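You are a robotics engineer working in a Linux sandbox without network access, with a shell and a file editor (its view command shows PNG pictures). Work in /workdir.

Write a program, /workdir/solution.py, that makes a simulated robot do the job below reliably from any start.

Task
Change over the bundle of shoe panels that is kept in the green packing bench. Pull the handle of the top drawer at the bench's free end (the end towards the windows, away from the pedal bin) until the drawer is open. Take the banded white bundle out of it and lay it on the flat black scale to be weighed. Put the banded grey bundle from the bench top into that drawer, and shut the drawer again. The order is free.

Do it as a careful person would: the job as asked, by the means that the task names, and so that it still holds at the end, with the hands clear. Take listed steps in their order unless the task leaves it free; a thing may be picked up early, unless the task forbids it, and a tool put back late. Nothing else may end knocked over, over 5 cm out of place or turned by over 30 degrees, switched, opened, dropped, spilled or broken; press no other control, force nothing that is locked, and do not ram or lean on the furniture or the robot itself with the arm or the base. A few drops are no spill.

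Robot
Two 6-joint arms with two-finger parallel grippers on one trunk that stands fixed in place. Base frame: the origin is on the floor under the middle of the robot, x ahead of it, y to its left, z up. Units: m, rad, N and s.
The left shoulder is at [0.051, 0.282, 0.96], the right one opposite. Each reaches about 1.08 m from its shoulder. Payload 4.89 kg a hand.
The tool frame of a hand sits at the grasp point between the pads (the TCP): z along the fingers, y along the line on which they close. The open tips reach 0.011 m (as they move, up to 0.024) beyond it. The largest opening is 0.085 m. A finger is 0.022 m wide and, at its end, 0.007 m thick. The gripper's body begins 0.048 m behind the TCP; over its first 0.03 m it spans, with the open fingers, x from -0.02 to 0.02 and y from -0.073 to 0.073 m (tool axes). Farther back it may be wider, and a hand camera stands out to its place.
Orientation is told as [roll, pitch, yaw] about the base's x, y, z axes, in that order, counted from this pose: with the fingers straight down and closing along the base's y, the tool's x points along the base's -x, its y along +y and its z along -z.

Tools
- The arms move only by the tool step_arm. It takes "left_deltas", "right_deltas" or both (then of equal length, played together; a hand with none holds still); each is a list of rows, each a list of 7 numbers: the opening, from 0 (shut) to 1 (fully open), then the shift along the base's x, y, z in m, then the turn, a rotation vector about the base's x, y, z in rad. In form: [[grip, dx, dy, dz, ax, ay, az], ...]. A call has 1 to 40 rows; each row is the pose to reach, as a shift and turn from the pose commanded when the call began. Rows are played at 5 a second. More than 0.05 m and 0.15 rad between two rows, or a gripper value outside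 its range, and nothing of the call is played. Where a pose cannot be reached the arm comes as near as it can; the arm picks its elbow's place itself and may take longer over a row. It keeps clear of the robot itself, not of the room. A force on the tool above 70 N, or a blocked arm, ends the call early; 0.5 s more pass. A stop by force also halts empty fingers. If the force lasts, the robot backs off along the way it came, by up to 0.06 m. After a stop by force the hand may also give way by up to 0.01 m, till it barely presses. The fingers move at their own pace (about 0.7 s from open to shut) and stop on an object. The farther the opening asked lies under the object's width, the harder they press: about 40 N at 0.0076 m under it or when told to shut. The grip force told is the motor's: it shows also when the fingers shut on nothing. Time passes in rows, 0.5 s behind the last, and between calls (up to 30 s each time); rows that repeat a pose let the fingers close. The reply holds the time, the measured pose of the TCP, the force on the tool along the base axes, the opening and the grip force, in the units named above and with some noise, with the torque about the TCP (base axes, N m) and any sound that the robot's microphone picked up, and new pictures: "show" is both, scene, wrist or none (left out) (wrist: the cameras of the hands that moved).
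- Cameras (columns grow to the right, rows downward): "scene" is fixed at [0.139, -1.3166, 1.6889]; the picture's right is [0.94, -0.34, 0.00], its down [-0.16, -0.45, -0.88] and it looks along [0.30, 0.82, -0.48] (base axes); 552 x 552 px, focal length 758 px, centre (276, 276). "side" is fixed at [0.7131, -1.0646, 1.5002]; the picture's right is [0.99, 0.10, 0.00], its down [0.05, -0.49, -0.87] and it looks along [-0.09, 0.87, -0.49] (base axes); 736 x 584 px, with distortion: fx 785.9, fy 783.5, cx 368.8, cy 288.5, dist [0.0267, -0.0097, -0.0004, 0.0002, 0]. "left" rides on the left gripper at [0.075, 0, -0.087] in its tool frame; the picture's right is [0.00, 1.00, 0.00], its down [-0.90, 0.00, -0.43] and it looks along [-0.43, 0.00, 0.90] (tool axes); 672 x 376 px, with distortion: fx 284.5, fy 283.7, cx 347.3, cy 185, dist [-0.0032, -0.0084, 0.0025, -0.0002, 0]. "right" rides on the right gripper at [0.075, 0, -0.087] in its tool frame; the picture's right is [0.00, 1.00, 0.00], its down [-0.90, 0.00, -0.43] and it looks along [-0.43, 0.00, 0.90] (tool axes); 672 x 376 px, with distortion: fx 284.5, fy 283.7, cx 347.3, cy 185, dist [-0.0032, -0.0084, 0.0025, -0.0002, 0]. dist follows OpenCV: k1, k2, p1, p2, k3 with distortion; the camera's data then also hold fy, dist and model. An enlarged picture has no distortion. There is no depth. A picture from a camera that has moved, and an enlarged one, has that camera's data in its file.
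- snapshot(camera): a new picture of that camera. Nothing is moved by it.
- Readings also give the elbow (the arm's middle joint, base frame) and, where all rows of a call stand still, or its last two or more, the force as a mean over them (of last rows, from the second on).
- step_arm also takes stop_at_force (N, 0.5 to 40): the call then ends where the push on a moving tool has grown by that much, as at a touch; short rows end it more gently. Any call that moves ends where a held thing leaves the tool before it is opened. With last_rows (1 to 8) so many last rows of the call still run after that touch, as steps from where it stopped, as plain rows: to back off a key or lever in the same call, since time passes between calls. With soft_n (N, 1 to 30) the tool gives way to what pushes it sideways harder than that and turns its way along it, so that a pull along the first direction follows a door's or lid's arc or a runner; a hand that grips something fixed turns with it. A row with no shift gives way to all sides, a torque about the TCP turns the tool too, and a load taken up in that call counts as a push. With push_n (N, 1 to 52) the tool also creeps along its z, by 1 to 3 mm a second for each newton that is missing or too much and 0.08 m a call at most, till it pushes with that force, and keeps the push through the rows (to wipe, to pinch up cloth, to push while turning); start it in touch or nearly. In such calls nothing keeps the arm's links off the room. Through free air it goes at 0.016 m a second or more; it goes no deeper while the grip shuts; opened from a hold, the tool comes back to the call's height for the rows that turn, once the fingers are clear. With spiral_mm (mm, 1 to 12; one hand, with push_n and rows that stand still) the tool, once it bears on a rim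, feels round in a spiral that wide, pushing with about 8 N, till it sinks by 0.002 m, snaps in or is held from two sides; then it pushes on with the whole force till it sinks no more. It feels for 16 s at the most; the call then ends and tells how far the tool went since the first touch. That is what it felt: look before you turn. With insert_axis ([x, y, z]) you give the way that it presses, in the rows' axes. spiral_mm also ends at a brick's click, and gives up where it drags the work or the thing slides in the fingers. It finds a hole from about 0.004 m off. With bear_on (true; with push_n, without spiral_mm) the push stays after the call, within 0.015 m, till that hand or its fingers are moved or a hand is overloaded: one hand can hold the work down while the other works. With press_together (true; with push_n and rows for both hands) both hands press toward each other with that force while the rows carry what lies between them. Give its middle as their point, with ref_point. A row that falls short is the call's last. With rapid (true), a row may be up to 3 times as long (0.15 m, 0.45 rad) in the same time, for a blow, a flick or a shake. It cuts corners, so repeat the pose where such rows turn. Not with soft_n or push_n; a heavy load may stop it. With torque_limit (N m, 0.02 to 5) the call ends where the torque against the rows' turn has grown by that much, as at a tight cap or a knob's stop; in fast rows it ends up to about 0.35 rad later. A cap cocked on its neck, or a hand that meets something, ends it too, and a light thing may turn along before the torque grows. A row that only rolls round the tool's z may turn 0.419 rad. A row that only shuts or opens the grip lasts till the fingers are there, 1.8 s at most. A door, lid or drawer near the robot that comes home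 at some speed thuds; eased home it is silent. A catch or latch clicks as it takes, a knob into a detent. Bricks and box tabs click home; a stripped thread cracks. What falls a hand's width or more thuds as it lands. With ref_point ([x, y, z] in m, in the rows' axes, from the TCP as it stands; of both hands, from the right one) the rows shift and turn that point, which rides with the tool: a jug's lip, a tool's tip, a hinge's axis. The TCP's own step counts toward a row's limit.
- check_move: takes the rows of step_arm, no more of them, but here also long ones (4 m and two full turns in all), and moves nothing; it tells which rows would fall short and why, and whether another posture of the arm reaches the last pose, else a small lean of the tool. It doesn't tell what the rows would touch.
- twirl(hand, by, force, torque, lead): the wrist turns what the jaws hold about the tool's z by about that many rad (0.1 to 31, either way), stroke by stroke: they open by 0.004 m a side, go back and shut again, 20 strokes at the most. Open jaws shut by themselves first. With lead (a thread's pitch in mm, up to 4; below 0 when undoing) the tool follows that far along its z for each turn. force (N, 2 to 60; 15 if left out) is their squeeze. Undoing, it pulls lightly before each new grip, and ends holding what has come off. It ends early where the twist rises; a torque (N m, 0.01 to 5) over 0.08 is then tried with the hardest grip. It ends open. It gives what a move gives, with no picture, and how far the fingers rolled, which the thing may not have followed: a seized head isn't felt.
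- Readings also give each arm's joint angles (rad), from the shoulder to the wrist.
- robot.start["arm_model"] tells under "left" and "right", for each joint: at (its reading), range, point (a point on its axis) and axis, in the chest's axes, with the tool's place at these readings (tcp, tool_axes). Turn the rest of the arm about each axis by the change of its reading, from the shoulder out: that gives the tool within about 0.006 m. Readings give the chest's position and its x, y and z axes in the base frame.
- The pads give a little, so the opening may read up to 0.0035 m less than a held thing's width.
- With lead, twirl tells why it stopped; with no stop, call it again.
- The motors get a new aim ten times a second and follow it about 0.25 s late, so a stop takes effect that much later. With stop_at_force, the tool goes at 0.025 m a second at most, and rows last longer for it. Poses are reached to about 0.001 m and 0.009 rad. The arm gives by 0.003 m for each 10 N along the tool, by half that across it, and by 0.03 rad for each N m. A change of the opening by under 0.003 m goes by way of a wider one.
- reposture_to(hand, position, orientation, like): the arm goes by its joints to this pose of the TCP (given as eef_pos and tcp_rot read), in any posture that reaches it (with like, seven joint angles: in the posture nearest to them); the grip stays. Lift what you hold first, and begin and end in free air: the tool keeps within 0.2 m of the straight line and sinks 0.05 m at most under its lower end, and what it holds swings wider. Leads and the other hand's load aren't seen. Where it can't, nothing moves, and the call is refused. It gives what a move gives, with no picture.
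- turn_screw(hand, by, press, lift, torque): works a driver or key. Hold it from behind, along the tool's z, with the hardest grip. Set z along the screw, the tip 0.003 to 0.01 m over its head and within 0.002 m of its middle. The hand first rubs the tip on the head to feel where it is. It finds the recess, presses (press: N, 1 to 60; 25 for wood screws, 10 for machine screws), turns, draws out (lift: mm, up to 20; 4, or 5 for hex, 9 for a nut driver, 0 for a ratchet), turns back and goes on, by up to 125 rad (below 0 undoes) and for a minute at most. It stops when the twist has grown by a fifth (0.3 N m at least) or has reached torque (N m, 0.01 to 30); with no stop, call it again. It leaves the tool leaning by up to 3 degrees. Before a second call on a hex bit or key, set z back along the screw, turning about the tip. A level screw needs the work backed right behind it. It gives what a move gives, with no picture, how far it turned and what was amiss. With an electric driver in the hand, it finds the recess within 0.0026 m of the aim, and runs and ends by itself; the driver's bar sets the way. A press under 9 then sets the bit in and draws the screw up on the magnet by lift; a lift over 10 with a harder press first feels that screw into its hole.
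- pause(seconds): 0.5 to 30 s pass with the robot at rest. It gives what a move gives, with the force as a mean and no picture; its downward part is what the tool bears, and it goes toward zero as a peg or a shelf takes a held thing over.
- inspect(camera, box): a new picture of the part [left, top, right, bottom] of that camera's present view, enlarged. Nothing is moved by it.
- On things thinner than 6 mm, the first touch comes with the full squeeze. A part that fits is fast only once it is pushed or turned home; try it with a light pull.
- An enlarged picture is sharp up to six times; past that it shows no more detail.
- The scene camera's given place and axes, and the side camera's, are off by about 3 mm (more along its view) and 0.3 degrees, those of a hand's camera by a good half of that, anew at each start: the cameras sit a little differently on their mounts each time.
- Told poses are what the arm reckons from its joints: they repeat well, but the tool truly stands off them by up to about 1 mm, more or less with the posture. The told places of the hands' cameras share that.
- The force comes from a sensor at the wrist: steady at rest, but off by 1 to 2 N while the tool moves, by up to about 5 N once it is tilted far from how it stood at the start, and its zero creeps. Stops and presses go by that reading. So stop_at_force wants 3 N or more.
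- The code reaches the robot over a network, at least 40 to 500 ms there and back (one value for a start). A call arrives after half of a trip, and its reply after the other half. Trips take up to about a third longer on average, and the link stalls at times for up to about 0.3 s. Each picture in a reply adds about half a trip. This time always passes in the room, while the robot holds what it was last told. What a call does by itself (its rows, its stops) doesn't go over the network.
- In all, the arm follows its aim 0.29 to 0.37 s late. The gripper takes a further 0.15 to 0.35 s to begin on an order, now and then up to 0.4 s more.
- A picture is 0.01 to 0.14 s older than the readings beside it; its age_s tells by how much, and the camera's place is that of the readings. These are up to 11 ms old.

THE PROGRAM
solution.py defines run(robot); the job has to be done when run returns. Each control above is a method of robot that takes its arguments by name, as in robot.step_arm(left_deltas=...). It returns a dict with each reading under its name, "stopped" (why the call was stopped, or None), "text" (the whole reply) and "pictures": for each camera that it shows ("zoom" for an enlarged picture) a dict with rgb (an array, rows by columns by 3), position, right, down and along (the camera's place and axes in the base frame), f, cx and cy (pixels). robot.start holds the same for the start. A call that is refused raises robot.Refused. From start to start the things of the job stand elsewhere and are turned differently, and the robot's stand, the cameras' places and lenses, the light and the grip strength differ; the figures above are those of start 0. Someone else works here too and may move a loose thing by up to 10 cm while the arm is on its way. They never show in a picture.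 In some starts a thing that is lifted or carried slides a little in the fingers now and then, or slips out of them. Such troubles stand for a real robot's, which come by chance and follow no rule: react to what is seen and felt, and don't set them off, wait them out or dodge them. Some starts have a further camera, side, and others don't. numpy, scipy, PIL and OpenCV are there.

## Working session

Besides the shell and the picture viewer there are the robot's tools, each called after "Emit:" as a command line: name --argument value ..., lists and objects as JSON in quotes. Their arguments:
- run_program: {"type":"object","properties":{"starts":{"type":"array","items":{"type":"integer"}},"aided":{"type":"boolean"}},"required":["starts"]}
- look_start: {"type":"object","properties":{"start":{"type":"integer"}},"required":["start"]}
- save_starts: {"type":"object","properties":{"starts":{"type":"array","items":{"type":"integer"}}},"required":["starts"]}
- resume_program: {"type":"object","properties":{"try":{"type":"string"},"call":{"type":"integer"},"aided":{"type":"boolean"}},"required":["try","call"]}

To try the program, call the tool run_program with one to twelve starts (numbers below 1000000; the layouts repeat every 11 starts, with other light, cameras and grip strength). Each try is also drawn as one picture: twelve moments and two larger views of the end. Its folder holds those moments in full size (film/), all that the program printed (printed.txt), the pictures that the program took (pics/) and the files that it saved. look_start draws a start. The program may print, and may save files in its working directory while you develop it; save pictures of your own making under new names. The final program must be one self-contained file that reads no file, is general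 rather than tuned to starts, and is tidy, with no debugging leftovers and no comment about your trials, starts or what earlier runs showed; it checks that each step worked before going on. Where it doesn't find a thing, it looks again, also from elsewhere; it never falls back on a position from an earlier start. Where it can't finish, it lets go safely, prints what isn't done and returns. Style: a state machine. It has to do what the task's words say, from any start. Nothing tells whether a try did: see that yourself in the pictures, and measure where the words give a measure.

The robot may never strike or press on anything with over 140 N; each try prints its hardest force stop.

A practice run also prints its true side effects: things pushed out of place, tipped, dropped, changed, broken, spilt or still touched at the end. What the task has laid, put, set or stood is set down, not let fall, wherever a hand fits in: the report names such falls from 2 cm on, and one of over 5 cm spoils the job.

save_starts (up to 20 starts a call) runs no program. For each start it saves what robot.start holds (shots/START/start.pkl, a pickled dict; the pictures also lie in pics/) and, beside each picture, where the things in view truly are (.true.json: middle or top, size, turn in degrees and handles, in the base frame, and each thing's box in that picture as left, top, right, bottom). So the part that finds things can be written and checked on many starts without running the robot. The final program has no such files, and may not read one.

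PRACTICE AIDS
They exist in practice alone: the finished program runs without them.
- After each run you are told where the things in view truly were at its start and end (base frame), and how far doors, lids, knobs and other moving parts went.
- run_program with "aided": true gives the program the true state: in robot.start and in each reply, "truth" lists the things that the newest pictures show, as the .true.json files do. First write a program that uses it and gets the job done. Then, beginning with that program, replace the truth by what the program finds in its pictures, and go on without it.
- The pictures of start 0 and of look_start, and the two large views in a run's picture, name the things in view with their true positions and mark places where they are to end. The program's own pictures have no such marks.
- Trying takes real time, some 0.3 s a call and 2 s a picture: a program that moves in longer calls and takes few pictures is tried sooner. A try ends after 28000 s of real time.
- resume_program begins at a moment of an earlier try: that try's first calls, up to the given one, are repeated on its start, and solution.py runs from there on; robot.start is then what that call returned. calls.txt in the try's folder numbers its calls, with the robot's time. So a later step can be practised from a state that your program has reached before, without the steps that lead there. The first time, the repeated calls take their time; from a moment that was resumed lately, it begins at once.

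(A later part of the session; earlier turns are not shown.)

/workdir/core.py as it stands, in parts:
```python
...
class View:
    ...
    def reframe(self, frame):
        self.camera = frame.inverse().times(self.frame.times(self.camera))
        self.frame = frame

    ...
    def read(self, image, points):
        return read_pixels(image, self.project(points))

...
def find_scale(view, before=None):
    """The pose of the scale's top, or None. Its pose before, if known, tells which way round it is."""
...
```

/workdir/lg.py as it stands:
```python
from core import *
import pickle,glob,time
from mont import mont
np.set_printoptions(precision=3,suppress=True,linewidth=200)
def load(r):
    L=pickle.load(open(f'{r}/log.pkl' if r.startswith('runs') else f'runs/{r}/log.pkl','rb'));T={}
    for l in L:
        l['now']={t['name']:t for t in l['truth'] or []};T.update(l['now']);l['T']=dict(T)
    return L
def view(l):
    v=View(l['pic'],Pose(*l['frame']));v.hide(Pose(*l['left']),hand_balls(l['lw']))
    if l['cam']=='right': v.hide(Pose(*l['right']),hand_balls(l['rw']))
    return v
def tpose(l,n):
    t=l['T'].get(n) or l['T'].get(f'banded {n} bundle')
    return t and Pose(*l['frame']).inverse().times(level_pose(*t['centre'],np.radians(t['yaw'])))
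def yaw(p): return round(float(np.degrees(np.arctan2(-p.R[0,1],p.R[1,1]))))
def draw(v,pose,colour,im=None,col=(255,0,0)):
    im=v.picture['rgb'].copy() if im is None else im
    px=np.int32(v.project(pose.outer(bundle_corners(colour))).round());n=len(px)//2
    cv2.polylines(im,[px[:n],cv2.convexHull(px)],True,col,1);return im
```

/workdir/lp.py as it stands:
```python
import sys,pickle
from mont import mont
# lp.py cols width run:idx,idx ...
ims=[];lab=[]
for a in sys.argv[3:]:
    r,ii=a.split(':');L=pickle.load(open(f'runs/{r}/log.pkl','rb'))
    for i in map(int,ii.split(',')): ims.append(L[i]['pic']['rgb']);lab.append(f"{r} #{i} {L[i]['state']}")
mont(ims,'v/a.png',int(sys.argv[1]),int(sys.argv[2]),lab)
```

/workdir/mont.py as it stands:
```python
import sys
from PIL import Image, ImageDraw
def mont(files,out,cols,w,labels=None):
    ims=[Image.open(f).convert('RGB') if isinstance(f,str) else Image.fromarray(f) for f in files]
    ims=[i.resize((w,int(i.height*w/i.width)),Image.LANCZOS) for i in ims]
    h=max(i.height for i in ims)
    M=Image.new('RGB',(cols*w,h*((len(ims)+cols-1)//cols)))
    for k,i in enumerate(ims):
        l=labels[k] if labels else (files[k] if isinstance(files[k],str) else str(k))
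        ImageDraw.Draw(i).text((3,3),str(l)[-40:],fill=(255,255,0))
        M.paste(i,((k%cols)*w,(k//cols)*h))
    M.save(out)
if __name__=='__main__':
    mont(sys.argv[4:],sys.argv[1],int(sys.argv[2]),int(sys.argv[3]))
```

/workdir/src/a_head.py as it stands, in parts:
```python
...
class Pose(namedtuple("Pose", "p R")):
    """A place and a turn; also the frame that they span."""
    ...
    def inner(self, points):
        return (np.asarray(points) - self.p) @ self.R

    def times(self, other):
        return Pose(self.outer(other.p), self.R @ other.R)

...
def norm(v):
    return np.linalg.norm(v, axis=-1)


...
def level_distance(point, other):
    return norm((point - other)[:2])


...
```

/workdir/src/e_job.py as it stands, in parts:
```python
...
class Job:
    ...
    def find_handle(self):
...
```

Emit:
run_program --starts '[100,101,102,103,104,105,106,107,108,109,110]' --aided true

```text
start 100: the program ran to its end; ended at 186 s after 71 calls; force stops 0; side effects: none; picture: runs/007_start100/film.png
truly, at the start (base frame, m): left top drawer middle [0.831, 0.208, 0.664], slid to 0.0 (shut 0.0, open 0.33); kitchen scale pan top [0.883, 0.147, 0.818], turned -45.0 degrees; banded grey bundle middle [0.748, 0.323, 0.829], turned -163.0 degrees; yellow tray middle [0.926, 0.474, 0.835], turned 45.0 degrees; kitchen scale tare button middle [0.848, 0.034, 0.819], slid to -0.0 (shut 0.0, open 0.002)
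truly, at the end (base frame, m): left top drawer middle [0.831, 0.208, 0.664], slid to -0.0 (shut 0.0, open 0.33); banded white bundle middle [0.881, 0.147, 0.842], turned 171.0 degrees; kitchen scale pan top [0.882, 0.147, 0.818], turned -45.0 degrees; banded grey bundle middle [0.836, 0.212, 0.661], turned 168.0 degrees; kitchen scale tare button middle [0.848, 0.034, 0.819], slid to -0.0 (shut 0.0, open 0.002); kitchen scale middle [0.87, 0.134, 0.809], turned -45.0 degrees; open plastic bag middle [1.032, -0.005, 0.824]; left cupboard door middle [0.721, 0.098, 0.341], turned to 0.0 degrees (shut 0.0, open 105.0); rubber band middle [1.053, 0.176, 0.801]
truly, parts that move: left top drawer slides from 0 (shut) to 330 (open) mm: 0 at the start, 0 to 330 on the way, -0 at the end; kitchen scale tare button slides from 0 (shut) to 2 (open) mm: -0 at the start, -0 to -0 on the way, -0 at the end; left cupboard door turns from 0 (shut) to 105 (open) degrees: 0 at the start, 0 to 0 on the way, 0 at the end; middle top drawer slides from 0 (shut) to 330 (open) mm: 0 at the start, 0 to 0 on the way, 0 at the end
32 states {'grip_handle': 2, 'find_bundle': 4, 'reach_bundle': 2, 'grip_bundle': 2, 'lift_bundle': 2, 'carry_bundle': 2}

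start 101: the program ran to its end; ended at 154 s after 69 calls; force stops 0; side effects: none; picture: runs/007_start101/film.png
truly, at the start (base frame, m): left top drawer middle [0.866, 0.173, 0.664], slid to 0.0 (shut 0.0, open 0.33); kitchen scale pan top [0.918, 0.112, 0.818], turned -45.0 degrees; banded grey bundle middle [0.759, 0.178, 0.829], turned 123.0 degrees; kitchen scale middle [0.905, 0.099, 0.809], turned -45.0 degrees; yellow tray middle [0.962, 0.438, 0.835], turned 45.0 degrees; kitchen scale tare button middle [0.883, -0.001, 0.819], slid to -0.0 (shut 0.0, open 0.002)
truly, at the end (base frame, m): left top drawer middle [0.866, 0.173, 0.664], slid to 0.0 (shut 0.0, open 0.33); banded white bundle middle [0.918, 0.108, 0.842], turned -105.0 degrees; kitchen scale pan top [0.918, 0.112, 0.818], turned -45.0 degrees; banded grey bundle middle [0.876, 0.172, 0.661], turned 109.0 degrees; kitchen scale tare button middle [0.883, -0.001, 0.819], slid to -0.0 (shut 0.0, open 0.002); kitchen scale middle [0.905, 0.099, 0.809], turned -45.0 degrees; open plastic bag middle [1.068, -0.04, 0.824]; left cupboard door middle [0.757, 0.063, 0.341], turned to 0.0 degrees (shut 0.0, open 105.0); rubber band middle [1.088, 0.141, 0.801]
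truly, parts that move: left top drawer slides from 0 (shut) to 330 (open) mm: 0 at the start, 0 to 327.4 on the way, 0 at the end; kitchen scale tare button slides from 0 (shut) to 2 (open) mm: -0 at the start, -0 to -0 on the way, -0 at the end; left cupboard door turns from 0 (shut) to 105 (open) degrees: 0 at the start, 0 to 0 on the way, 0 at the end; middle top drawer slides from 0 (shut) to 330 (open) mm: 0 at the start, 0 to 0 on the way, 0 at the end
32 states {'grip_handle': 2, 'find_bundle': 4, 'reach_bundle': 2, 'grip_bundle': 2, 'lift_bundle': 2, 'carry_bundle': 2}

start 102: the program ran to its end; ended at 164 s after 71 calls; force stops 0; side effects: none; picture: runs/007_start102/film.png
truly, at the start (base frame, m): left top drawer middle [0.866, 0.173, 0.664], slid to 0.0 (shut 0.0, open 0.33); kitchen scale pan top [0.918, 0.112, 0.818], turned -45.0 degrees; banded grey bundle middle [0.691, 0.157, 0.829], turned -110.0 degrees; kitchen scale middle [0.905, 0.099, 0.809], turned -45.0 degrees; kitchen scale tare button middle [0.883, -0.001, 0.819], slid to -0.0 (shut 0.0, open 0.002); yellow tray middle [0.962, 0.438, 0.835], turned 45.0 degrees
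truly, at the end (base frame, m): left top drawer middle [0.866, 0.173, 0.664], slid to 0.0 (shut 0.0, open 0.33); banded white bundle middle [0.913, 0.112, 0.842], turned -55.0 degrees; kitchen scale pan top [0.918, 0.112, 0.818], turned -45.0 degrees; banded grey bundle middle [0.872, 0.175, 0.661], turned -125.0 degrees; kitchen scale tare button middle [0.883, -0.001, 0.819], slid to -0.0 (shut 0.0, open 0.002); kitchen scale middle [0.905, 0.099, 0.809], turned -45.0 degrees; open plastic bag middle [1.068, -0.04, 0.824]; left cupboard door middle [0.757, 0.063, 0.341], turned to 0.0 degrees (shut 0.0, open 105.0); rubber band middle [1.088, 0.141, 0.801]
truly, parts that move: left top drawer slides from 0 (shut) to 330 (open) mm: 0 at the start, 0 to 329.3 on the way, 0 at the end; kitchen scale tare button slides from 0 (shut) to 2 (open) mm: -0 at the start, -0 to -0 on the way, -0 at the end; left cupboard door turns from 0 (shut) to 105 (open) degrees: 0 at the start, 0 to 0 on the way, 0 at the end; middle top drawer slides from 0 (shut) to 330 (open) mm: 0 at the start, 0 to 0 on the way, 0 at the end
67 push_drawer step_arm r t=158.7 p=[0.23, -0.015, 0.701] F=[2.4, -3.3, 1.7] w=0.0097 thud stopped in row 20 (right hand): the force on the tool changed by as much as
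32 states {'grip_handle': 2, 'find_bundle': 4, 'reach_bundle': 2, 'grip_bundle': 2, 'lift_bundle': 2, 'carry_bundle': 2}

start 103: the program ran to its end; ended at 179 s after 70 calls; force stops 0; side effects: none; picture: runs/007_start103/film.png
truly, at the start (base frame, m): left top drawer middle [0.866, 0.173, 0.664], slid to 0.0 (shut 0.0, open 0.33); kitchen scale pan top [0.918, 0.112, 0.818], turned -45.0 degrees; banded grey bundle middle [0.801, 0.275, 0.829], turned -171.0 degrees; kitchen scale middle [0.905, 0.099, 0.809], turned -45.0 degrees; yellow tray middle [0.962, 0.438, 0.835], turned 45.0 degrees
truly, at the end (base frame, m): left top drawer middle [0.866, 0.173, 0.664], slid to -0.0 (shut 0.0, open 0.33); banded white bundle middle [0.915, 0.116, 0.842], turned -129.0 degrees; kitchen scale pan top [0.918, 0.112, 0.818], turned -45.0 degrees; banded grey bundle middle [0.873, 0.179, 0.661], turned 159.0 degrees; kitchen scale tare button middle [0.883, -0.001, 0.819], slid to -0.0 (shut 0.0, open 0.002); kitchen scale middle [0.905, 0.099, 0.809], turned -45.0 degrees; open plastic bag middle [1.068, -0.04, 0.824]; left cupboard door middle [0.757, 0.063, 0.341], turned to 0.0 degrees (shut 0.0, open 105.0); rubber band middle [1.088, 0.141, 0.801]
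truly, parts that move: left top drawer slides from 0 (shut) to 330 (open) mm: 0 at the start, 0 to 328.4 on the way, -0 at the end; kitchen scale tare button slides from 0 (shut) to 2 (open) mm: -0 at the start, -0 to -0 on the way, -0 at the end; left cupboard door turns from 0 (shut) to 105 (open) degrees: 0 at the start, 0 to 0 on the way, 0 at the end; middle top drawer slides from 0 (shut) to 330 (open) mm: 0 at the start, 0 to 0 on the way, 0 at the end
32 states {'grip_handle': 2, 'find_bundle': 4, 'reach_bundle': 2, 'grip_bundle': 2, 'lift_bundle': 2, 'carry_bundle': 2}

start 104: the program ran to its end; ended at 169 s after 73 calls; force stops 0; side effects: none; picture: runs/007_start104/film.png
truly, at the start (base frame, m): left top drawer middle [0.831, 0.138, 0.664], slid to 0.0 (shut 0.0, open 0.33); kitchen scale pan top [0.882, 0.076, 0.818], turned -45.0 degrees; banded grey bundle middle [0.688, 0.135, 0.829], turned -29.0 degrees
truly, at the end (base frame, m): left top drawer middle [0.831, 0.138, 0.664], slid to -0.0 (shut 0.0, open 0.33); banded white bundle middle [0.883, 0.079, 0.842], turned -163.0 degrees; kitchen scale pan top [0.882, 0.076, 0.818], turned -45.0 degrees; banded grey bundle middle [0.839, 0.14, 0.661], turned -44.0 degrees; kitchen scale tare button middle [0.848, -0.036, 0.819], slid to -0.0 (shut 0.0, open 0.002); kitchen scale middle [0.87, 0.063, 0.809], turned -45.0 degrees; open plastic bag middle [1.032, -0.075, 0.824]; left cupboard door middle [0.721, 0.027, 0.341], turned to 0.0 degrees (shut 0.0, open 105.0); rubber band middle [1.053, 0.105, 0.801]
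truly, parts that move: left top drawer slides from 0 (shut) to 330 (open) mm: 0 at the start, 0 to 328.5 on the way, -0 at the end; kitchen scale tare button slides from 0 (shut) to 2 (open) mm: -0 at the start, -0 to -0 on the way, -0 at the end; left cupboard door turns from 0 (shut) to 105 (open) degrees: 0 at the start, 0 to 0 on the way, 0 at the end; middle top drawer slides from 0 (shut) to 330 (open) mm: 0 at the start, 0 to 0 on the way, 0 at the end
32 states {'grip_handle': 2, 'find_bundle': 4, 'reach_bundle': 2, 'grip_bundle': 2, 'lift_bundle': 2, 'carry_bundle': 2}

start 105: the program ran to its end; ended at 167 s after 72 calls; force stops 0; side effects: none; picture: runs/007_start105/film.png
truly, at the start (base frame, m): left top drawer middle [0.796, 0.173, 0.664], slid to 0.0 (shut 0.0, open 0.33); kitchen scale pan top [0.847, 0.112, 0.818], turned -45.0 degrees; banded grey bundle middle [0.613, 0.191, 0.829], turned -83.0 degrees; yellow tray middle [0.891, 0.438, 0.835], turned 45.0 degrees; kitchen scale middle [0.834, 0.099, 0.809], turned -45.0 degrees; kitchen scale tare button middle [0.812, -0.001, 0.819], slid to -0.0 (shut 0.0, open 0.002); green tray middle [1.025, 0.304, 0.835], turned 45.0 degrees
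truly, at the end (base frame, m): left top drawer middle [0.796, 0.173, 0.664], slid to 0.0 (shut 0.0, open 0.33); banded white bundle middle [0.847, 0.116, 0.842], turned -35.0 degrees; kitchen scale pan top [0.847, 0.112, 0.818], turned -45.0 degrees; banded grey bundle middle [0.793, 0.178, 0.661], turned -113.0 degrees; kitchen scale tare button middle [0.812, -0.001, 0.819], slid to -0.0 (shut 0.0, open 0.002); kitchen scale middle [0.834, 0.099, 0.809], turned -45.0 degrees; open plastic bag middle [0.997, -0.04, 0.824]; left cupboard door middle [0.686, 0.063, 0.341], turned to 0.0 degrees (shut 0.0, open 105.0); rubber band middle [1.018, 0.141, 0.801]
truly, parts that move: left top drawer slides from 0 (shut) to 330 (open) mm: 0 at the start, 0 to 329 on the way, 0 at the end; kitchen scale tare button slides from 0 (shut) to 2 (open) mm: -0 at the start, -0 to -0 on the way, -0 at the end; left cupboard door turns from 0 (shut) to 105 (open) degrees: 0 at the start, 0 to 0 on the way, 0 at the end; middle top drawer slides from 0 (shut) to 330 (open) mm: 0 at the start, 0 to 0 on the way, 0 at the end
32 states {'grip_handle': 2, 'find_bundle': 4, 'reach_bundle': 2, 'grip_bundle': 2, 'lift_bundle': 2, 'carry_bundle': 2}

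start 106: the program ran to its end; ended at 196 s after 78 calls; force stops 0; side effects: none; picture: runs/007_start106/film.png
truly, at the start (base frame, m): left top drawer middle [0.866, 0.173, 0.664], slid to 0.0 (shut 0.0, open 0.33); kitchen scale pan top [0.918, 0.112, 0.818], turned -45.0 degrees; banded grey bundle middle [0.696, 0.211, 0.829], turned -94.0 degrees; yellow tray middle [0.962, 0.438, 0.835], turned 45.0 degrees; kitchen scale middle [0.905, 0.099, 0.809], turned -45.0 degrees; kitchen scale tare button middle [0.883, -0.001, 0.819], slid to -0.0 (shut 0.0, open 0.002)
truly, at the end (base frame, m): left top drawer middle [0.866, 0.173, 0.664], slid to -0.0 (shut 0.0, open 0.33); banded white bundle middle [0.918, 0.117, 0.842], turned 110.0 degrees; kitchen scale pan top [0.918, 0.112, 0.818], turned -45.0 degrees; banded grey bundle middle [0.871, 0.18, 0.661], turned -125.0 degrees; kitchen scale tare button middle [0.883, -0.001, 0.819], slid to -0.0 (shut 0.0, open 0.002); kitchen scale middle [0.905, 0.099, 0.809], turned -45.0 degrees; open plastic bag middle [1.068, -0.04, 0.824]; left cupboard door middle [0.757, 0.063, 0.341], turned to 0.0 degrees (shut 0.0, open 105.0); rubber band middle [1.088, 0.141, 0.801]
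truly, parts that move: left top drawer slides from 0 (shut) to 330 (open) mm: 0 at the start, 0 to 329.3 on the way, -0 at the end; kitchen scale tare button slides from 0 (shut) to 2 (open) mm: -0 at the start, -0 to -0 on the way, -0 at the end; left cupboard door turns from 0 (shut) to 105 (open) degrees: 0 at the start, 0 to 0 on the way, 0 at the end; middle top drawer slides from 0 (shut) to 330 (open) mm: 0 at the start, 0 to 0 on the way, 0 at the end
37 states {'grip_handle': 2, 'find_bundle': 5, 'reach_bundle': 3, 'grip_bundle': 2, 'lift_bundle': 2, 'carry_bundle': 2}

start 107: the program ran to its end; ended at 180 s after 70 calls; force stops 0; side effects: none; picture: runs/007_start107/film.png
truly, at the start (base frame, m): left top drawer middle [0.831, 0.208, 0.664], slid to 0.0 (shut 0.0, open 0.33); kitchen scale pan top [0.883, 0.147, 0.818], turned -45.0 degrees; banded grey bundle middle [0.758, 0.31, 0.829], turned 45.0 degrees; kitchen scale tare button middle [0.848, 0.034, 0.819], slid to -0.0 (shut 0.0, open 0.002); kitchen scale middle [0.87, 0.134, 0.809], turned -45.0 degrees
truly, at the end (base frame, m): left top drawer middle [0.831, 0.208, 0.664], slid to 0.0 (shut 0.0, open 0.33); banded white bundle middle [0.882, 0.137, 0.842], turned 17.0 degrees; kitchen scale pan top [0.883, 0.147, 0.818], turned -45.0 degrees; banded grey bundle middle [0.831, 0.217, 0.661], turned 15.0 degrees; kitchen scale tare button middle [0.848, 0.034, 0.819], slid to -0.0 (shut 0.0, open 0.002); kitchen scale middle [0.87, 0.134, 0.809], turned -45.0 degrees; open plastic bag middle [1.032, -0.005, 0.824]; left cupboard door middle [0.721, 0.098, 0.341], turned to 0.0 degrees (shut 0.0, open 105.0); rubber band middle [1.053, 0.176, 0.801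]
truly, parts that move: left top drawer slides from 0 (shut) to 330 (open) mm: 0 at the start, 0 to 328.8 on the way, 0 at the end; kitchen scale tare button slides from 0 (shut) to 2 (open) mm: -0 at the start, -0 to -0 on the way, -0 at the end; left cupboard door turns from 0 (shut) to 105 (open) degrees: 0 at the start, 0 to 0 on the way, 0 at the end; middle top drawer slides from 0 (shut) to 330 (open) mm: 0 at the start, 0 to 0 on the way, 0 at the end
32 states {'grip_handle': 2, 'find_bundle': 4, 'reach_bundle': 2, 'grip_bundle': 2, 'lift_bundle': 2, 'carry_bundle': 2}

start 108: the program ran to its end; ended at 154 s after 68 calls; force stops 0; side effects: none; picture: runs/007_start108/film.png
truly, at the start (base frame, m): left top drawer middle [0.902, 0.208, 0.664], slid to 0.0 (shut 0.0, open 0.33); kitchen scale pan top [0.953, 0.147, 0.818], turned -45.0 degrees; banded grey bundle middle [0.73, 0.195, 0.829], turned -109.0 degrees
truly, at the end (base frame, m): left top drawer middle [0.902, 0.208, 0.664], slid to -0.0 (shut 0.0, open 0.33); banded white bundle middle [0.953, 0.14, 0.842], turned 71.0 degrees; kitchen scale pan top [0.953, 0.147, 0.818], turned -45.0 degrees; banded grey bundle middle [0.907, 0.205, 0.661], turned -124.0 degrees; kitchen scale tare button middle [0.919, 0.034, 0.819], slid to -0.0 (shut 0.0, open 0.002); kitchen scale middle [0.94, 0.134, 0.809], turned -45.0 degrees; open plastic bag middle [1.103, -0.005, 0.824]; left cupboard door middle [0.792, 0.098, 0.341], turned to 0.0 degrees (shut 0.0, open 105.0); rubber band middle [1.124, 0.176, 0.801]
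truly, parts that move: left top drawer slides from 0 (shut) to 330 (open) mm: 0 at the start, 0 to 327.9 on the way, -0 at the end; kitchen scale tare button slides from 0 (shut) to 2 (open) mm: -0 at the start, -0 to -0 on the way, -0 at the end; left cupboard door turns from 0 (shut) to 105 (open) degrees: 0 at the start, 0 to 0 on the way, 0 at the end; middle top drawer slides from 0 (shut) to 330 (open) mm: 0 at the start, 0 to 0 on the way, 0 at the end
32 states {'grip_handle': 2, 'find_bundle': 4, 'reach_bundle': 2, 'grip_bundle': 2, 'lift_bundle': 2, 'carry_bundle': 2}

start 109: the program ran to its end; ended at 205 s after 84 calls; force stops 0; side effects: none; picture: runs/007_start109/film.png
truly, at the start (base frame, m): left top drawer middle [0.902, 0.138, 0.664], slid to 0.0 (shut 0.0, open 0.33); kitchen scale pan top [0.953, 0.076, 0.818], turned -45.0 degrees; banded grey bundle middle [0.771, 0.157, 0.829], turned 106.0 degrees
truly, at the end (base frame, m): left top drawer middle [0.902, 0.138, 0.664], slid to -0.0 (shut 0.0, open 0.33); banded white bundle middle [0.952, 0.073, 0.842], turned -109.0 degrees; kitchen scale pan top [0.953, 0.076, 0.818], turned -45.0 degrees; banded grey bundle middle [0.91, 0.138, 0.661], turned 91.0 degrees; kitchen scale tare button middle [0.919, -0.036, 0.819], slid to -0.0 (shut 0.0, open 0.002); kitchen scale middle [0.94, 0.063, 0.809], turned -45.0 degrees; open plastic bag middle [1.103, -0.075, 0.824]; left cupboard door middle [0.792, 0.027, 0.341], turned to 0.0 degrees (shut 0.0, open 105.0); rubber band middle [1.124, 0.105, 0.801]
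truly, parts that move: left top drawer slides from 0 (shut) to 330 (open) mm: 0 at the start, 0 to 327.2 on the way, -0 at the end; kitchen scale tare button slides from 0 (shut) to 2 (open) mm: -0 at the start, -0 to -0 on the way, -0 at the end; left cupboard door turns from 0 (shut) to 105 (open) degrees: 0 at the start, 0 to 0 on the way, 0 at the end; middle top drawer slides from 0 (shut) to 330 (open) mm: 0 at the start, 0 to 0 on the way, 0 at the end
41 states {'grip_handle': 2, 'find_bundle': 5, 'reach_bundle': 3, 'grip_bundle': 3, 'lift_bundle': 3, 'carry_bundle': 3}

start 110: the program ran to its end; ended at 184 s after 71 calls; force stops 0; side effects: none; picture: runs/007_start110/film.png
truly, at the start (base frame, m): left top drawer middle [0.866, 0.173, 0.664], slid to 0.0 (shut 0.0, open 0.33); kitchen scale pan top [0.918, 0.112, 0.818], turned -45.0 degrees; banded grey bundle middle [0.721, 0.27, 0.829], turned 116.0 degrees; kitchen scale tare button middle [0.883, -0.001, 0.819], slid to -0.0 (shut 0.0, open 0.002); yellow tray middle [0.962, 0.438, 0.835], turned 45.0 degrees
truly, at the end (base frame, m): left top drawer middle [0.866, 0.173, 0.664], slid to -0.0 (shut 0.0, open 0.33); banded white bundle middle [0.918, 0.114, 0.842], turned 72.0 degrees; kitchen scale pan top [0.918, 0.112, 0.818], turned -45.0 degrees; banded grey bundle middle [0.874, 0.177, 0.661], turned 87.0 degrees; kitchen scale tare button middle [0.883, -0.001, 0.819], slid to -0.0 (shut 0.0, open 0.002); kitchen scale middle [0.905, 0.099, 0.809], turned -45.0 degrees; open plastic bag middle [1.068, -0.04, 0.824]; left cupboard door middle [0.757, 0.063, 0.341], turned to 0.0 degrees (shut 0.0, open 105.0); rubber band middle [1.088, 0.141, 0.801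]
truly, parts that move: left top drawer slides from 0 (shut) to 330 (open) mm: 0 at the start, 0 to 328.1 on the way, -0 at the end; kitchen scale tare button slides from 0 (shut) to 2 (open) mm: -0 at the start, -0 to -0 on the way, -0 at the end; left cupboard door turns from 0 (shut) to 105 (open) degrees: 0 at the start, 0 to 0 on the way, 0 at the end; middle top drawer slides from 0 (shut) to 330 (open) mm: 0 at the start, 0 to 0 on the way, 0 at the end
32 states {'grip_handle': 2, 'find_bundle': 4, 'reach_bundle': 2, 'grip_bundle': 2, 'lift_bundle': 2, 'carry_bundle': 2}
```

```bash
cd /workdir; cat > an.py <<'E'
from lg import *
import sys,re
for r in sorted(glob.glob(f'runs/{sys.argv[1]}*')):
    L=load(r);o=[];sc=[]
    for l in L:
        if l['hold'] and l['cam']=='left':
            c=l['todo'][0];t=l['now'].get(f'banded {c} bundle')
            if t:
                e=Pose(*l['left']).times(Pose(*l['hold']));o.append(f"{l['state'][0]}{','.join(str(int(round(x*1000))) for x in e.inner(tpose(l,c).p))}t{t['tilt']}")
        if l['cam']=='right' and l['state']=='carry_bundle':
            s=find_scale(view(l));t=tpose(l,'kitchen scale');sc.append(s and int(1000*level_distance(s.p,t.p)))
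    txt=open(r+'/log.txt').read()
    F=[(round(float(norm(np.array(eval(m[2])))),0),m[0],m[1]) for m in re.findall(r'(\d+) (\w+) step_arm.* F=(\[.*?\])',txt)]
    print(r[14:],*o,sc,max(F),re.findall(r'lift_bundle step.* w=(\S+)',txt))
E
python3 an.py 007; grep -n "est\|snapshot.*|" runs/007_start106/log.txt | grep -v "grip_\|lift_\|carry_" | cut -c1-170; python3 lp.py 2 672 007_start110:3,4,5,6,8,-1
```

```text
100 g1,3,0t0 l1,3,-1t1 c0,3,-1t1 g-1,-2,0t0 l-1,0,-1t4 c-1,1,-2t6 [2, 3] (7.0, '66', 'push_drawer') ['0.042', '0.046']
101 g0,-1,0t0 l0,-1,0t1 c0,-1,0t0 g-1,-4,0t0 l-1,-4,-1t1 c0,-5,0t0 [3, 3] (7.0, '63', 'grip_handle') ['0.0451', '0.0492']
102 g0,-2,0t0 l0,-1,0t1 c0,-2,0t0 g0,0,0t0 l0,2,-1t1 c0,2,0t1 [3, 3] (15.0, '65', 'grip_handle') ['0.0499', '0.0476']
103 g0,-1,0t0 l0,-1,0t0 c-1,0,1t0 g0,1,0t0 l0,1,0t0 c0,1,0t0 [4, 3] (8.0, '24', 'grip_bundle') ['0.0508', '0.0491']
104 g0,-1,0t0 l0,-2,0t0 c0,-2,0t0 g-1,-1,0t0 l-1,-1,0t0 c-1,-1,-1t0 [4, 2] (12.0, '67', 'grip_handle') ['0.048', '0.0468']
105 g0,0,0t0 l0,-1,-1t1 c0,5,-1t2 g-1,-6,0t0 l0,-5,0t0 c-1,-6,0t0 [3, 2] (11.0, '46', 'grip_bundle') ['0.048', '0.048']
106 g0,-3,0t0 l0,-2,0t1 c0,-3,0t0 g-1,0,0t0 l-1,0,0t0 c0,-1,0t0 [2, 2] (8.0, '72', 'grip_handle') ['0.0479', '0.0462']
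107 g-1,-8,0t0 l0,-8,-1t1 c0,-8,-1t0 g0,7,0t0 l-1,6,0t1 c0,6,0t0 [3, 2] (8.0, '24', 'grip_bundle') ['0.0514', '0.0485']
108 g-1,-7,0t0 l-1,-8,0t1 c0,-8,0t8 g0,3,0t0 l0,3,0t1 c0,3,-1t1 [5, 3] (7.0, '11', 'pull_drawer') ['0.0573', '0.0477']
109 g0,-2,0t0 l-1,-2,0t0 c0,-2,0t1 g0,4,0t0 l0,4,1t0 c1,4,0t1 g-1,-5,0t0 l-1,-4,-1t0 c-1,-5,0t0 [1, 1] (8.0, '11', 'pull_drawer') ['0.0472', '0.0464', '0.0511']
110 g-1,-1,0t0 l0,-1,0t1 c0,-2,-4t5 g-1,-1,0t0 l-1,-1,0t0 c0,0,0t0 [7, 5] (6.0, '44', 'grip_bundle') ['0.0518', '0.05']
2:2 find_bench snapshot left #0 | grey [0.068, 0.115, 0.829] y-49.0 t0 | scale [0.294, 0.186, 0.809] y0.0 t0
6:6 find_handle snapshot right #1 | grey [0.074, 0.088, 0.829] y-49.0 t0 | scale [0.301, 0.156, 0.809] y0.0 t0
18:18 find_bundle snapshot left #2 | white [0.196, -0.187, 0.656] y200.0 t0
19:   est white drawer [0.194, -0.185, 0.656] y-158 t0 s=0.70
23:   est white drawer [0.199, -0.188, 0.656] y-159 t0 s=0.56 cost=0.8 z=[-0.11  0.28 -0.96] x=[-0.34  0.89  0.3 ] at=[ 0.    -0.006  0.004]
39:37 find_bundle snapshot left #9 | white [0.298, 0.178, 0.842] y155.0 t0
40:   est white scale [0.296, 0.18, 0.842] y157 t0 s=0.67
43:   est grey top [0.071, 0.092, 0.829] y-46 t0 s=0.64
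46:42 reach_bundle snapshot left #11 | grey [0.088, 0.138, 0.829] y-50.0 t0
47:   est grey top [0.071, 0.092, 0.829] y-46 t0 s=0.64 cost=0.0 z=[ 0.  0. -1.] x=[-0.72 -0.69  0.  ] at=[ 0.    -0.006  0.   ]
53:   est grey top [0.083, 0.141, 0.829] y-48 t0 s=0.68
57:   est grey top [0.085, 0.142, 0.829] y-48 t0 s=0.74 cost=0.0 z=[ 0.  0. -1.] x=[-0.74 -0.67  0.  ] at=[-0.    -0.006  0.   ]
70:63 find_bundle snapshot left #17 | grey [0.22, -0.14, 0.661] y-80.0 t0
71:   est grey drawer [0.216, -0.135, 0.661] y-77 t0 s=0.70
86:78 push_drawer snapshot right #20 | grey [0.22, 0.19, 0.661] y-80.0 t0
```

View /workdir/v/a.png

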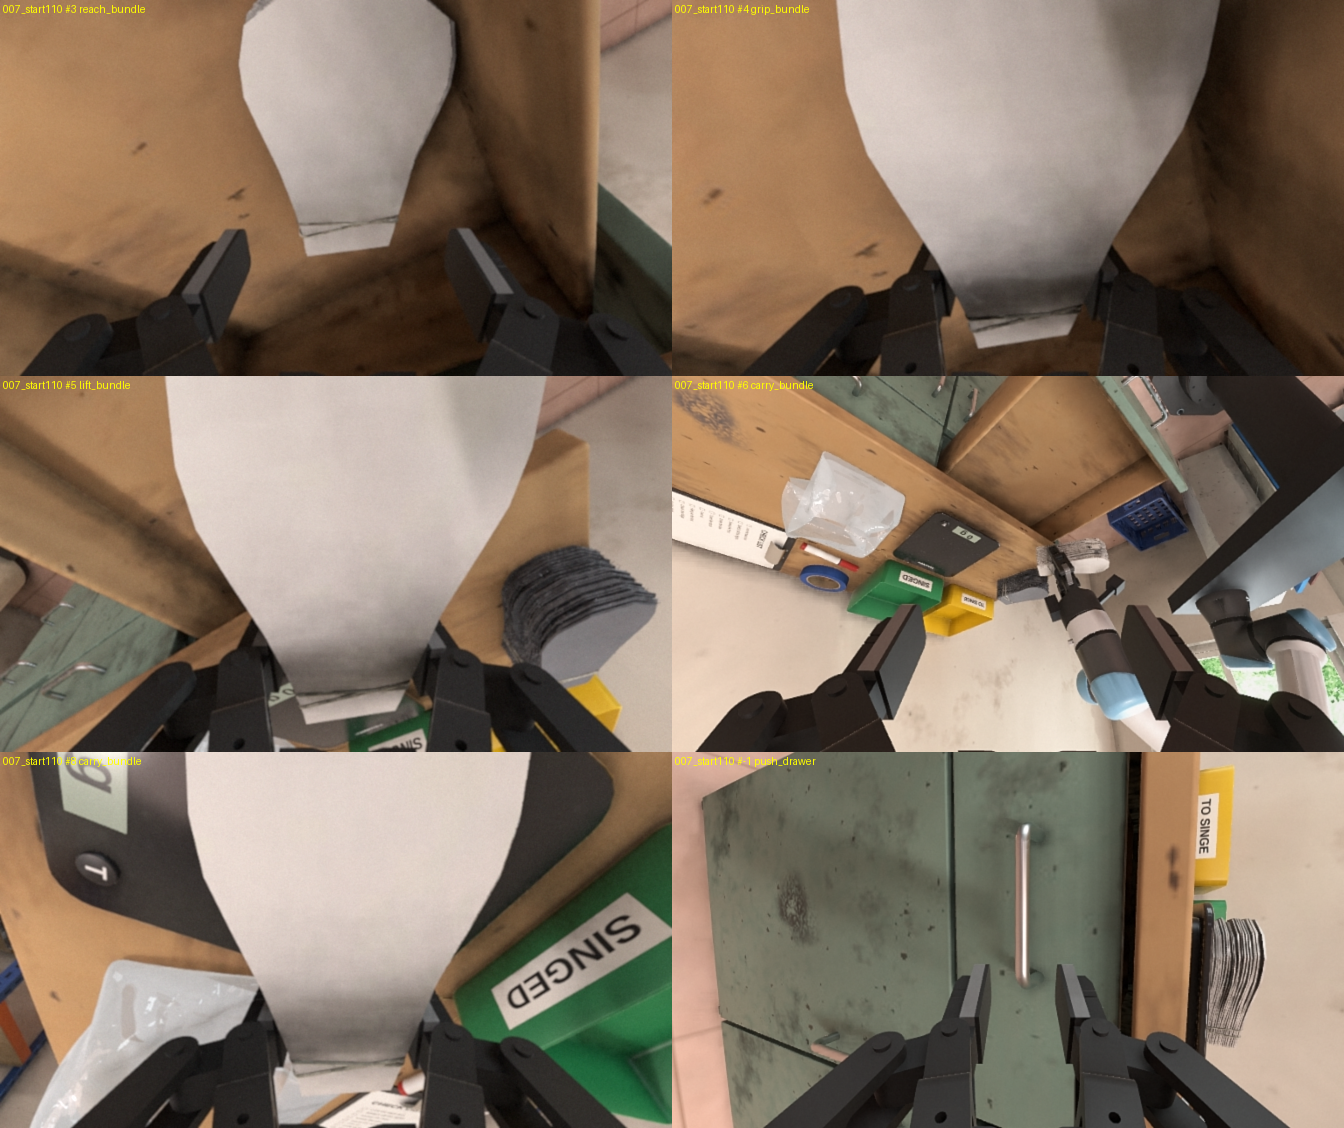

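```bash
cd /workdir; for s in 102 104; do grep "_handle\|_drawer" runs/007_start$s/log.txt | grep step_arm | cut -c1-125; done; python3 - <<'E'
from lg import *
for r in sorted(glob.glob('runs/007*')):
    L=load(r);o=[]
    for l in L:
        if l['cam']=='right' and l['state'] in('find_handle','return_to_handle','push_drawer','carry_bundle') and 'left top drawer' in l['now']:
            H=Pose(*l['frame']).inner(l['now']['left top drawer']['handles'][0])
            if l['state']=='find_handle':
                v0=view(L[0]);v0.reframe(Pose(*l['frame']));h=find_handle([v0,view(l)],np.array([.22,-.008,.7]),(.05,.006,.024));e0=h-H;o.append(np.int32((1000*e0).round()))
            else:
                h=find_handle([view(l)],H+e0,(0,.03,0));o.append(l['state'][0]+str(None if h is None else round(1000*(h-H)[1])))
    print(r[14:],*o)
E
```

```text
5 find_handle step_arm r t=7.5 p=[0.262, -0.088, 0.739] F=[3.6, -2.6, 1.7] w=0.0851  
7 grip_handle step_arm r t=10.0 p=[0.262, -0.088, 0.739] F=[4.0, -2.5, 1.3] w=0.0299  
8 grip_handle step_arm r t=12.2 p=[0.242, -0.044, 0.711] F=[4.0, -1.9, -0.2] w=0.0299  
9 grip_handle step_arm r t=14.5 p=[0.231, -0.014, 0.697] F=[2.9, -2.5, 0.3] w=0.0299  
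10 grip_handle step_arm r t=16.5 p=[0.231, -0.014, 0.7] F=[4.9, -0.1, 6.6] w=0.0097  
11 pull_drawer step_arm r t=21.7 p=[0.231, -0.318, 0.7] F=[3.8, 1.8, 1.0] w=0.0097  
12 pull_drawer step_arm r t=24.7 p=[0.231, -0.342, 0.7] F=[4.6, 0.6, 1.9] w=0.0097  
13 pull_drawer step_arm r t=26.5 p=[0.232, -0.343, 0.7] F=[4.0, -2.2, 0.8] w=0.0299  
14 pull_drawer step_arm r t=28.4 p=[0.248, -0.38, 0.718] F=[4.6, -2.0, 0.6] w=0.0299  
59 return_to_handle step_arm r t=136.2 p=[0.246, -0.381, 0.96] F=[4.4, -2.3, 0.9] w=0.0851  
60 return_to_handle step_arm r t=139.6 p=[0.246, -0.382, 0.716] F=[4.0, -2.1, 1.6] w=0.0851  
62 grip_handle step_arm r t=142.1 p=[0.246, -0.381, 0.716] F=[4.3, -1.8, 1.5] w=0.0299  
63 grip_handle step_arm r t=143.5 p=[0.242, -0.373, 0.711] F=[3.4, -2.8, 0.9] w=0.0299  
64 grip_handle step_arm r t=145.9 p=[0.231, -0.344, 0.698] F=[4.1, -2.4, 1.5] w=0.0299  
65 grip_handle step_arm r t=147.9 p=[0.231, -0.343, 0.701] F=[5.5, -2.3, 13.3] w=0.0097  
66 push_drawer step_arm r t=154.1 p=[0.23, -0.036, 0.701] F=[-3.2, -0.3, -7.2] w=0.0097  
67 push_drawer step_arm r t=158.7 p=[0.23, -0.015, 0.701] F=[2.4, -3.3, 1.7] w=0.0097 thud stopped in row 20 (right hand): th
68 push_drawer step_arm r t=160.5 p=[0.23, -0.015, 0.701] F=[4.2, -2.5, 1.3] w=0.0299  
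69 push_drawer step_arm r t=162.5 p=[0.246, -0.053, 0.719] F=[3.0, -2.2, 0.6] w=0.0304  
70 push_drawer step_arm r t=163.9 p=[0.263, -0.091, 0.737] F=[4.3, -1.6, 1.5] w=0.0304  
5 find_handle step_arm r t=7.9 p=[0.262, -0.089, 0.739] F=[-0.1, 2.2, -0.1] w=0.0853  
7 grip_handle step_arm r t=10.5 p=[0.262, -0.089, 0.739] F=[-0.6, 2.5, 0.2] w=0.0301  
8 grip_handle step_arm r t=12.7 p=[0.239, -0.044, 0.711] F=[-0.8, 1.2, 0.4] w=0.0301  
9 grip_handle step_arm r t=15.1 p=[0.227, -0.017, 0.698] F=[-1.1, 1.4, 0.3] w=0.0301  stopped in row 5 (right hand): the forc
10 grip_handle step_arm r t=16.4 p=[0.229, -0.02, 0.7] F=[0.1, 1.9, -0.1] w=0.0301  
11 grip_handle step_arm r t=18.4 p=[0.229, -0.02, 0.701] F=[0.2, 3.5, 3.1] w=0.0096  
12 pull_drawer step_arm r t=23.4 p=[0.228, -0.325, 0.701] F=[2.7, 2.6, 3.7] w=0.0096  
13 pull_drawer step_arm r t=26.4 p=[0.228, -0.348, 0.701] F=[2.7, 1.5, 5.3] w=0.0096  
14 pull_drawer step_arm r t=28.9 p=[0.228, -0.348, 0.701] F=[0.1, 1.9, 0.3] w=0.0301  
15 pull_drawer step_arm r t=30.9 p=[0.244, -0.387, 0.719] F=[-0.3, 2.0, 0.0] w=0.0301  
61 return_to_handle step_arm r t=141.3 p=[0.242, -0.38, 0.96] F=[-0.6, 1.4, 0.6] w=0.0853  
62 return_to_handle step_arm r t=144.7 p=[0.242, -0.381, 0.715] F=[-0.3, 1.6, 0.8] w=0.0853  
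64 grip_handle step_arm r t=147.2 p=[0.242, -0.381, 0.715] F=[-0.4, 1.9, 0.2] w=0.0301  
65 grip_handle step_arm r t=148.6 p=[0.238, -0.372, 0.711] F=[0.0, 0.6, 0.5] w=0.0301  
66 grip_handle step_arm r t=151.0 p=[0.226, -0.343, 0.696] F=[-1.0, -2.1, 0.7] w=0.0301  
67 grip_handle step_arm r t=153.1 p=[0.226, -0.341, 0.699] F=[-0.6, 1.2, 12.1] w=0.0096  
68 push_drawer step_arm r t=159.3 p=[0.226, -0.035, 0.699] F=[-1.1, -2.1, 2.4] w=0.0096  
69 push_drawer step_arm r t=163.7 p=[0.226, -0.015, 0.699] F=[-0.3, -0.4, -0.2] w=0.0096  stopped in row 19 (right hand): the
70 push_drawer step_arm r t=165.5 p=[0.226, -0.015, 0.698] F=[-2.5, -0.7, 0.9] w=0.0301  
71 push_drawer step_arm r t=167.5 p=[0.242, -0.053, 0.717] F=[-0.2, 1.6, -0.5] w=0.0301  
72 push_drawer step_arm r t=168.9 p=[0.257, -0.09, 0.735] F=[-0.3, 2.2, -0.1] w=0.0301  
100 [ 0  2 -2] cNone cNone r1 p1
101 [ 1 -3  3] cNone cNone r-4 p-4
102 [ 0  1 -3] cNone cNone r-1 p1
103 [ 1  4 -2] cNone cNone r5 p4
104 [ 0  4 -3] cNone cNone r5 p4
105 [ 0 -1  0] cNone cNone r-3 p-1
106 [ 3  2 -3] cNone cNone r0 p0
107 [ 0 -4  0] cNone cNone r-4 p-5
108 [-2 -5  4] cNone cNone r-7 p-5
109 [ 3 -3  0] cNone cNone r-1 p-2
110 [1 2 1] c11 c11 r0 p2
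```

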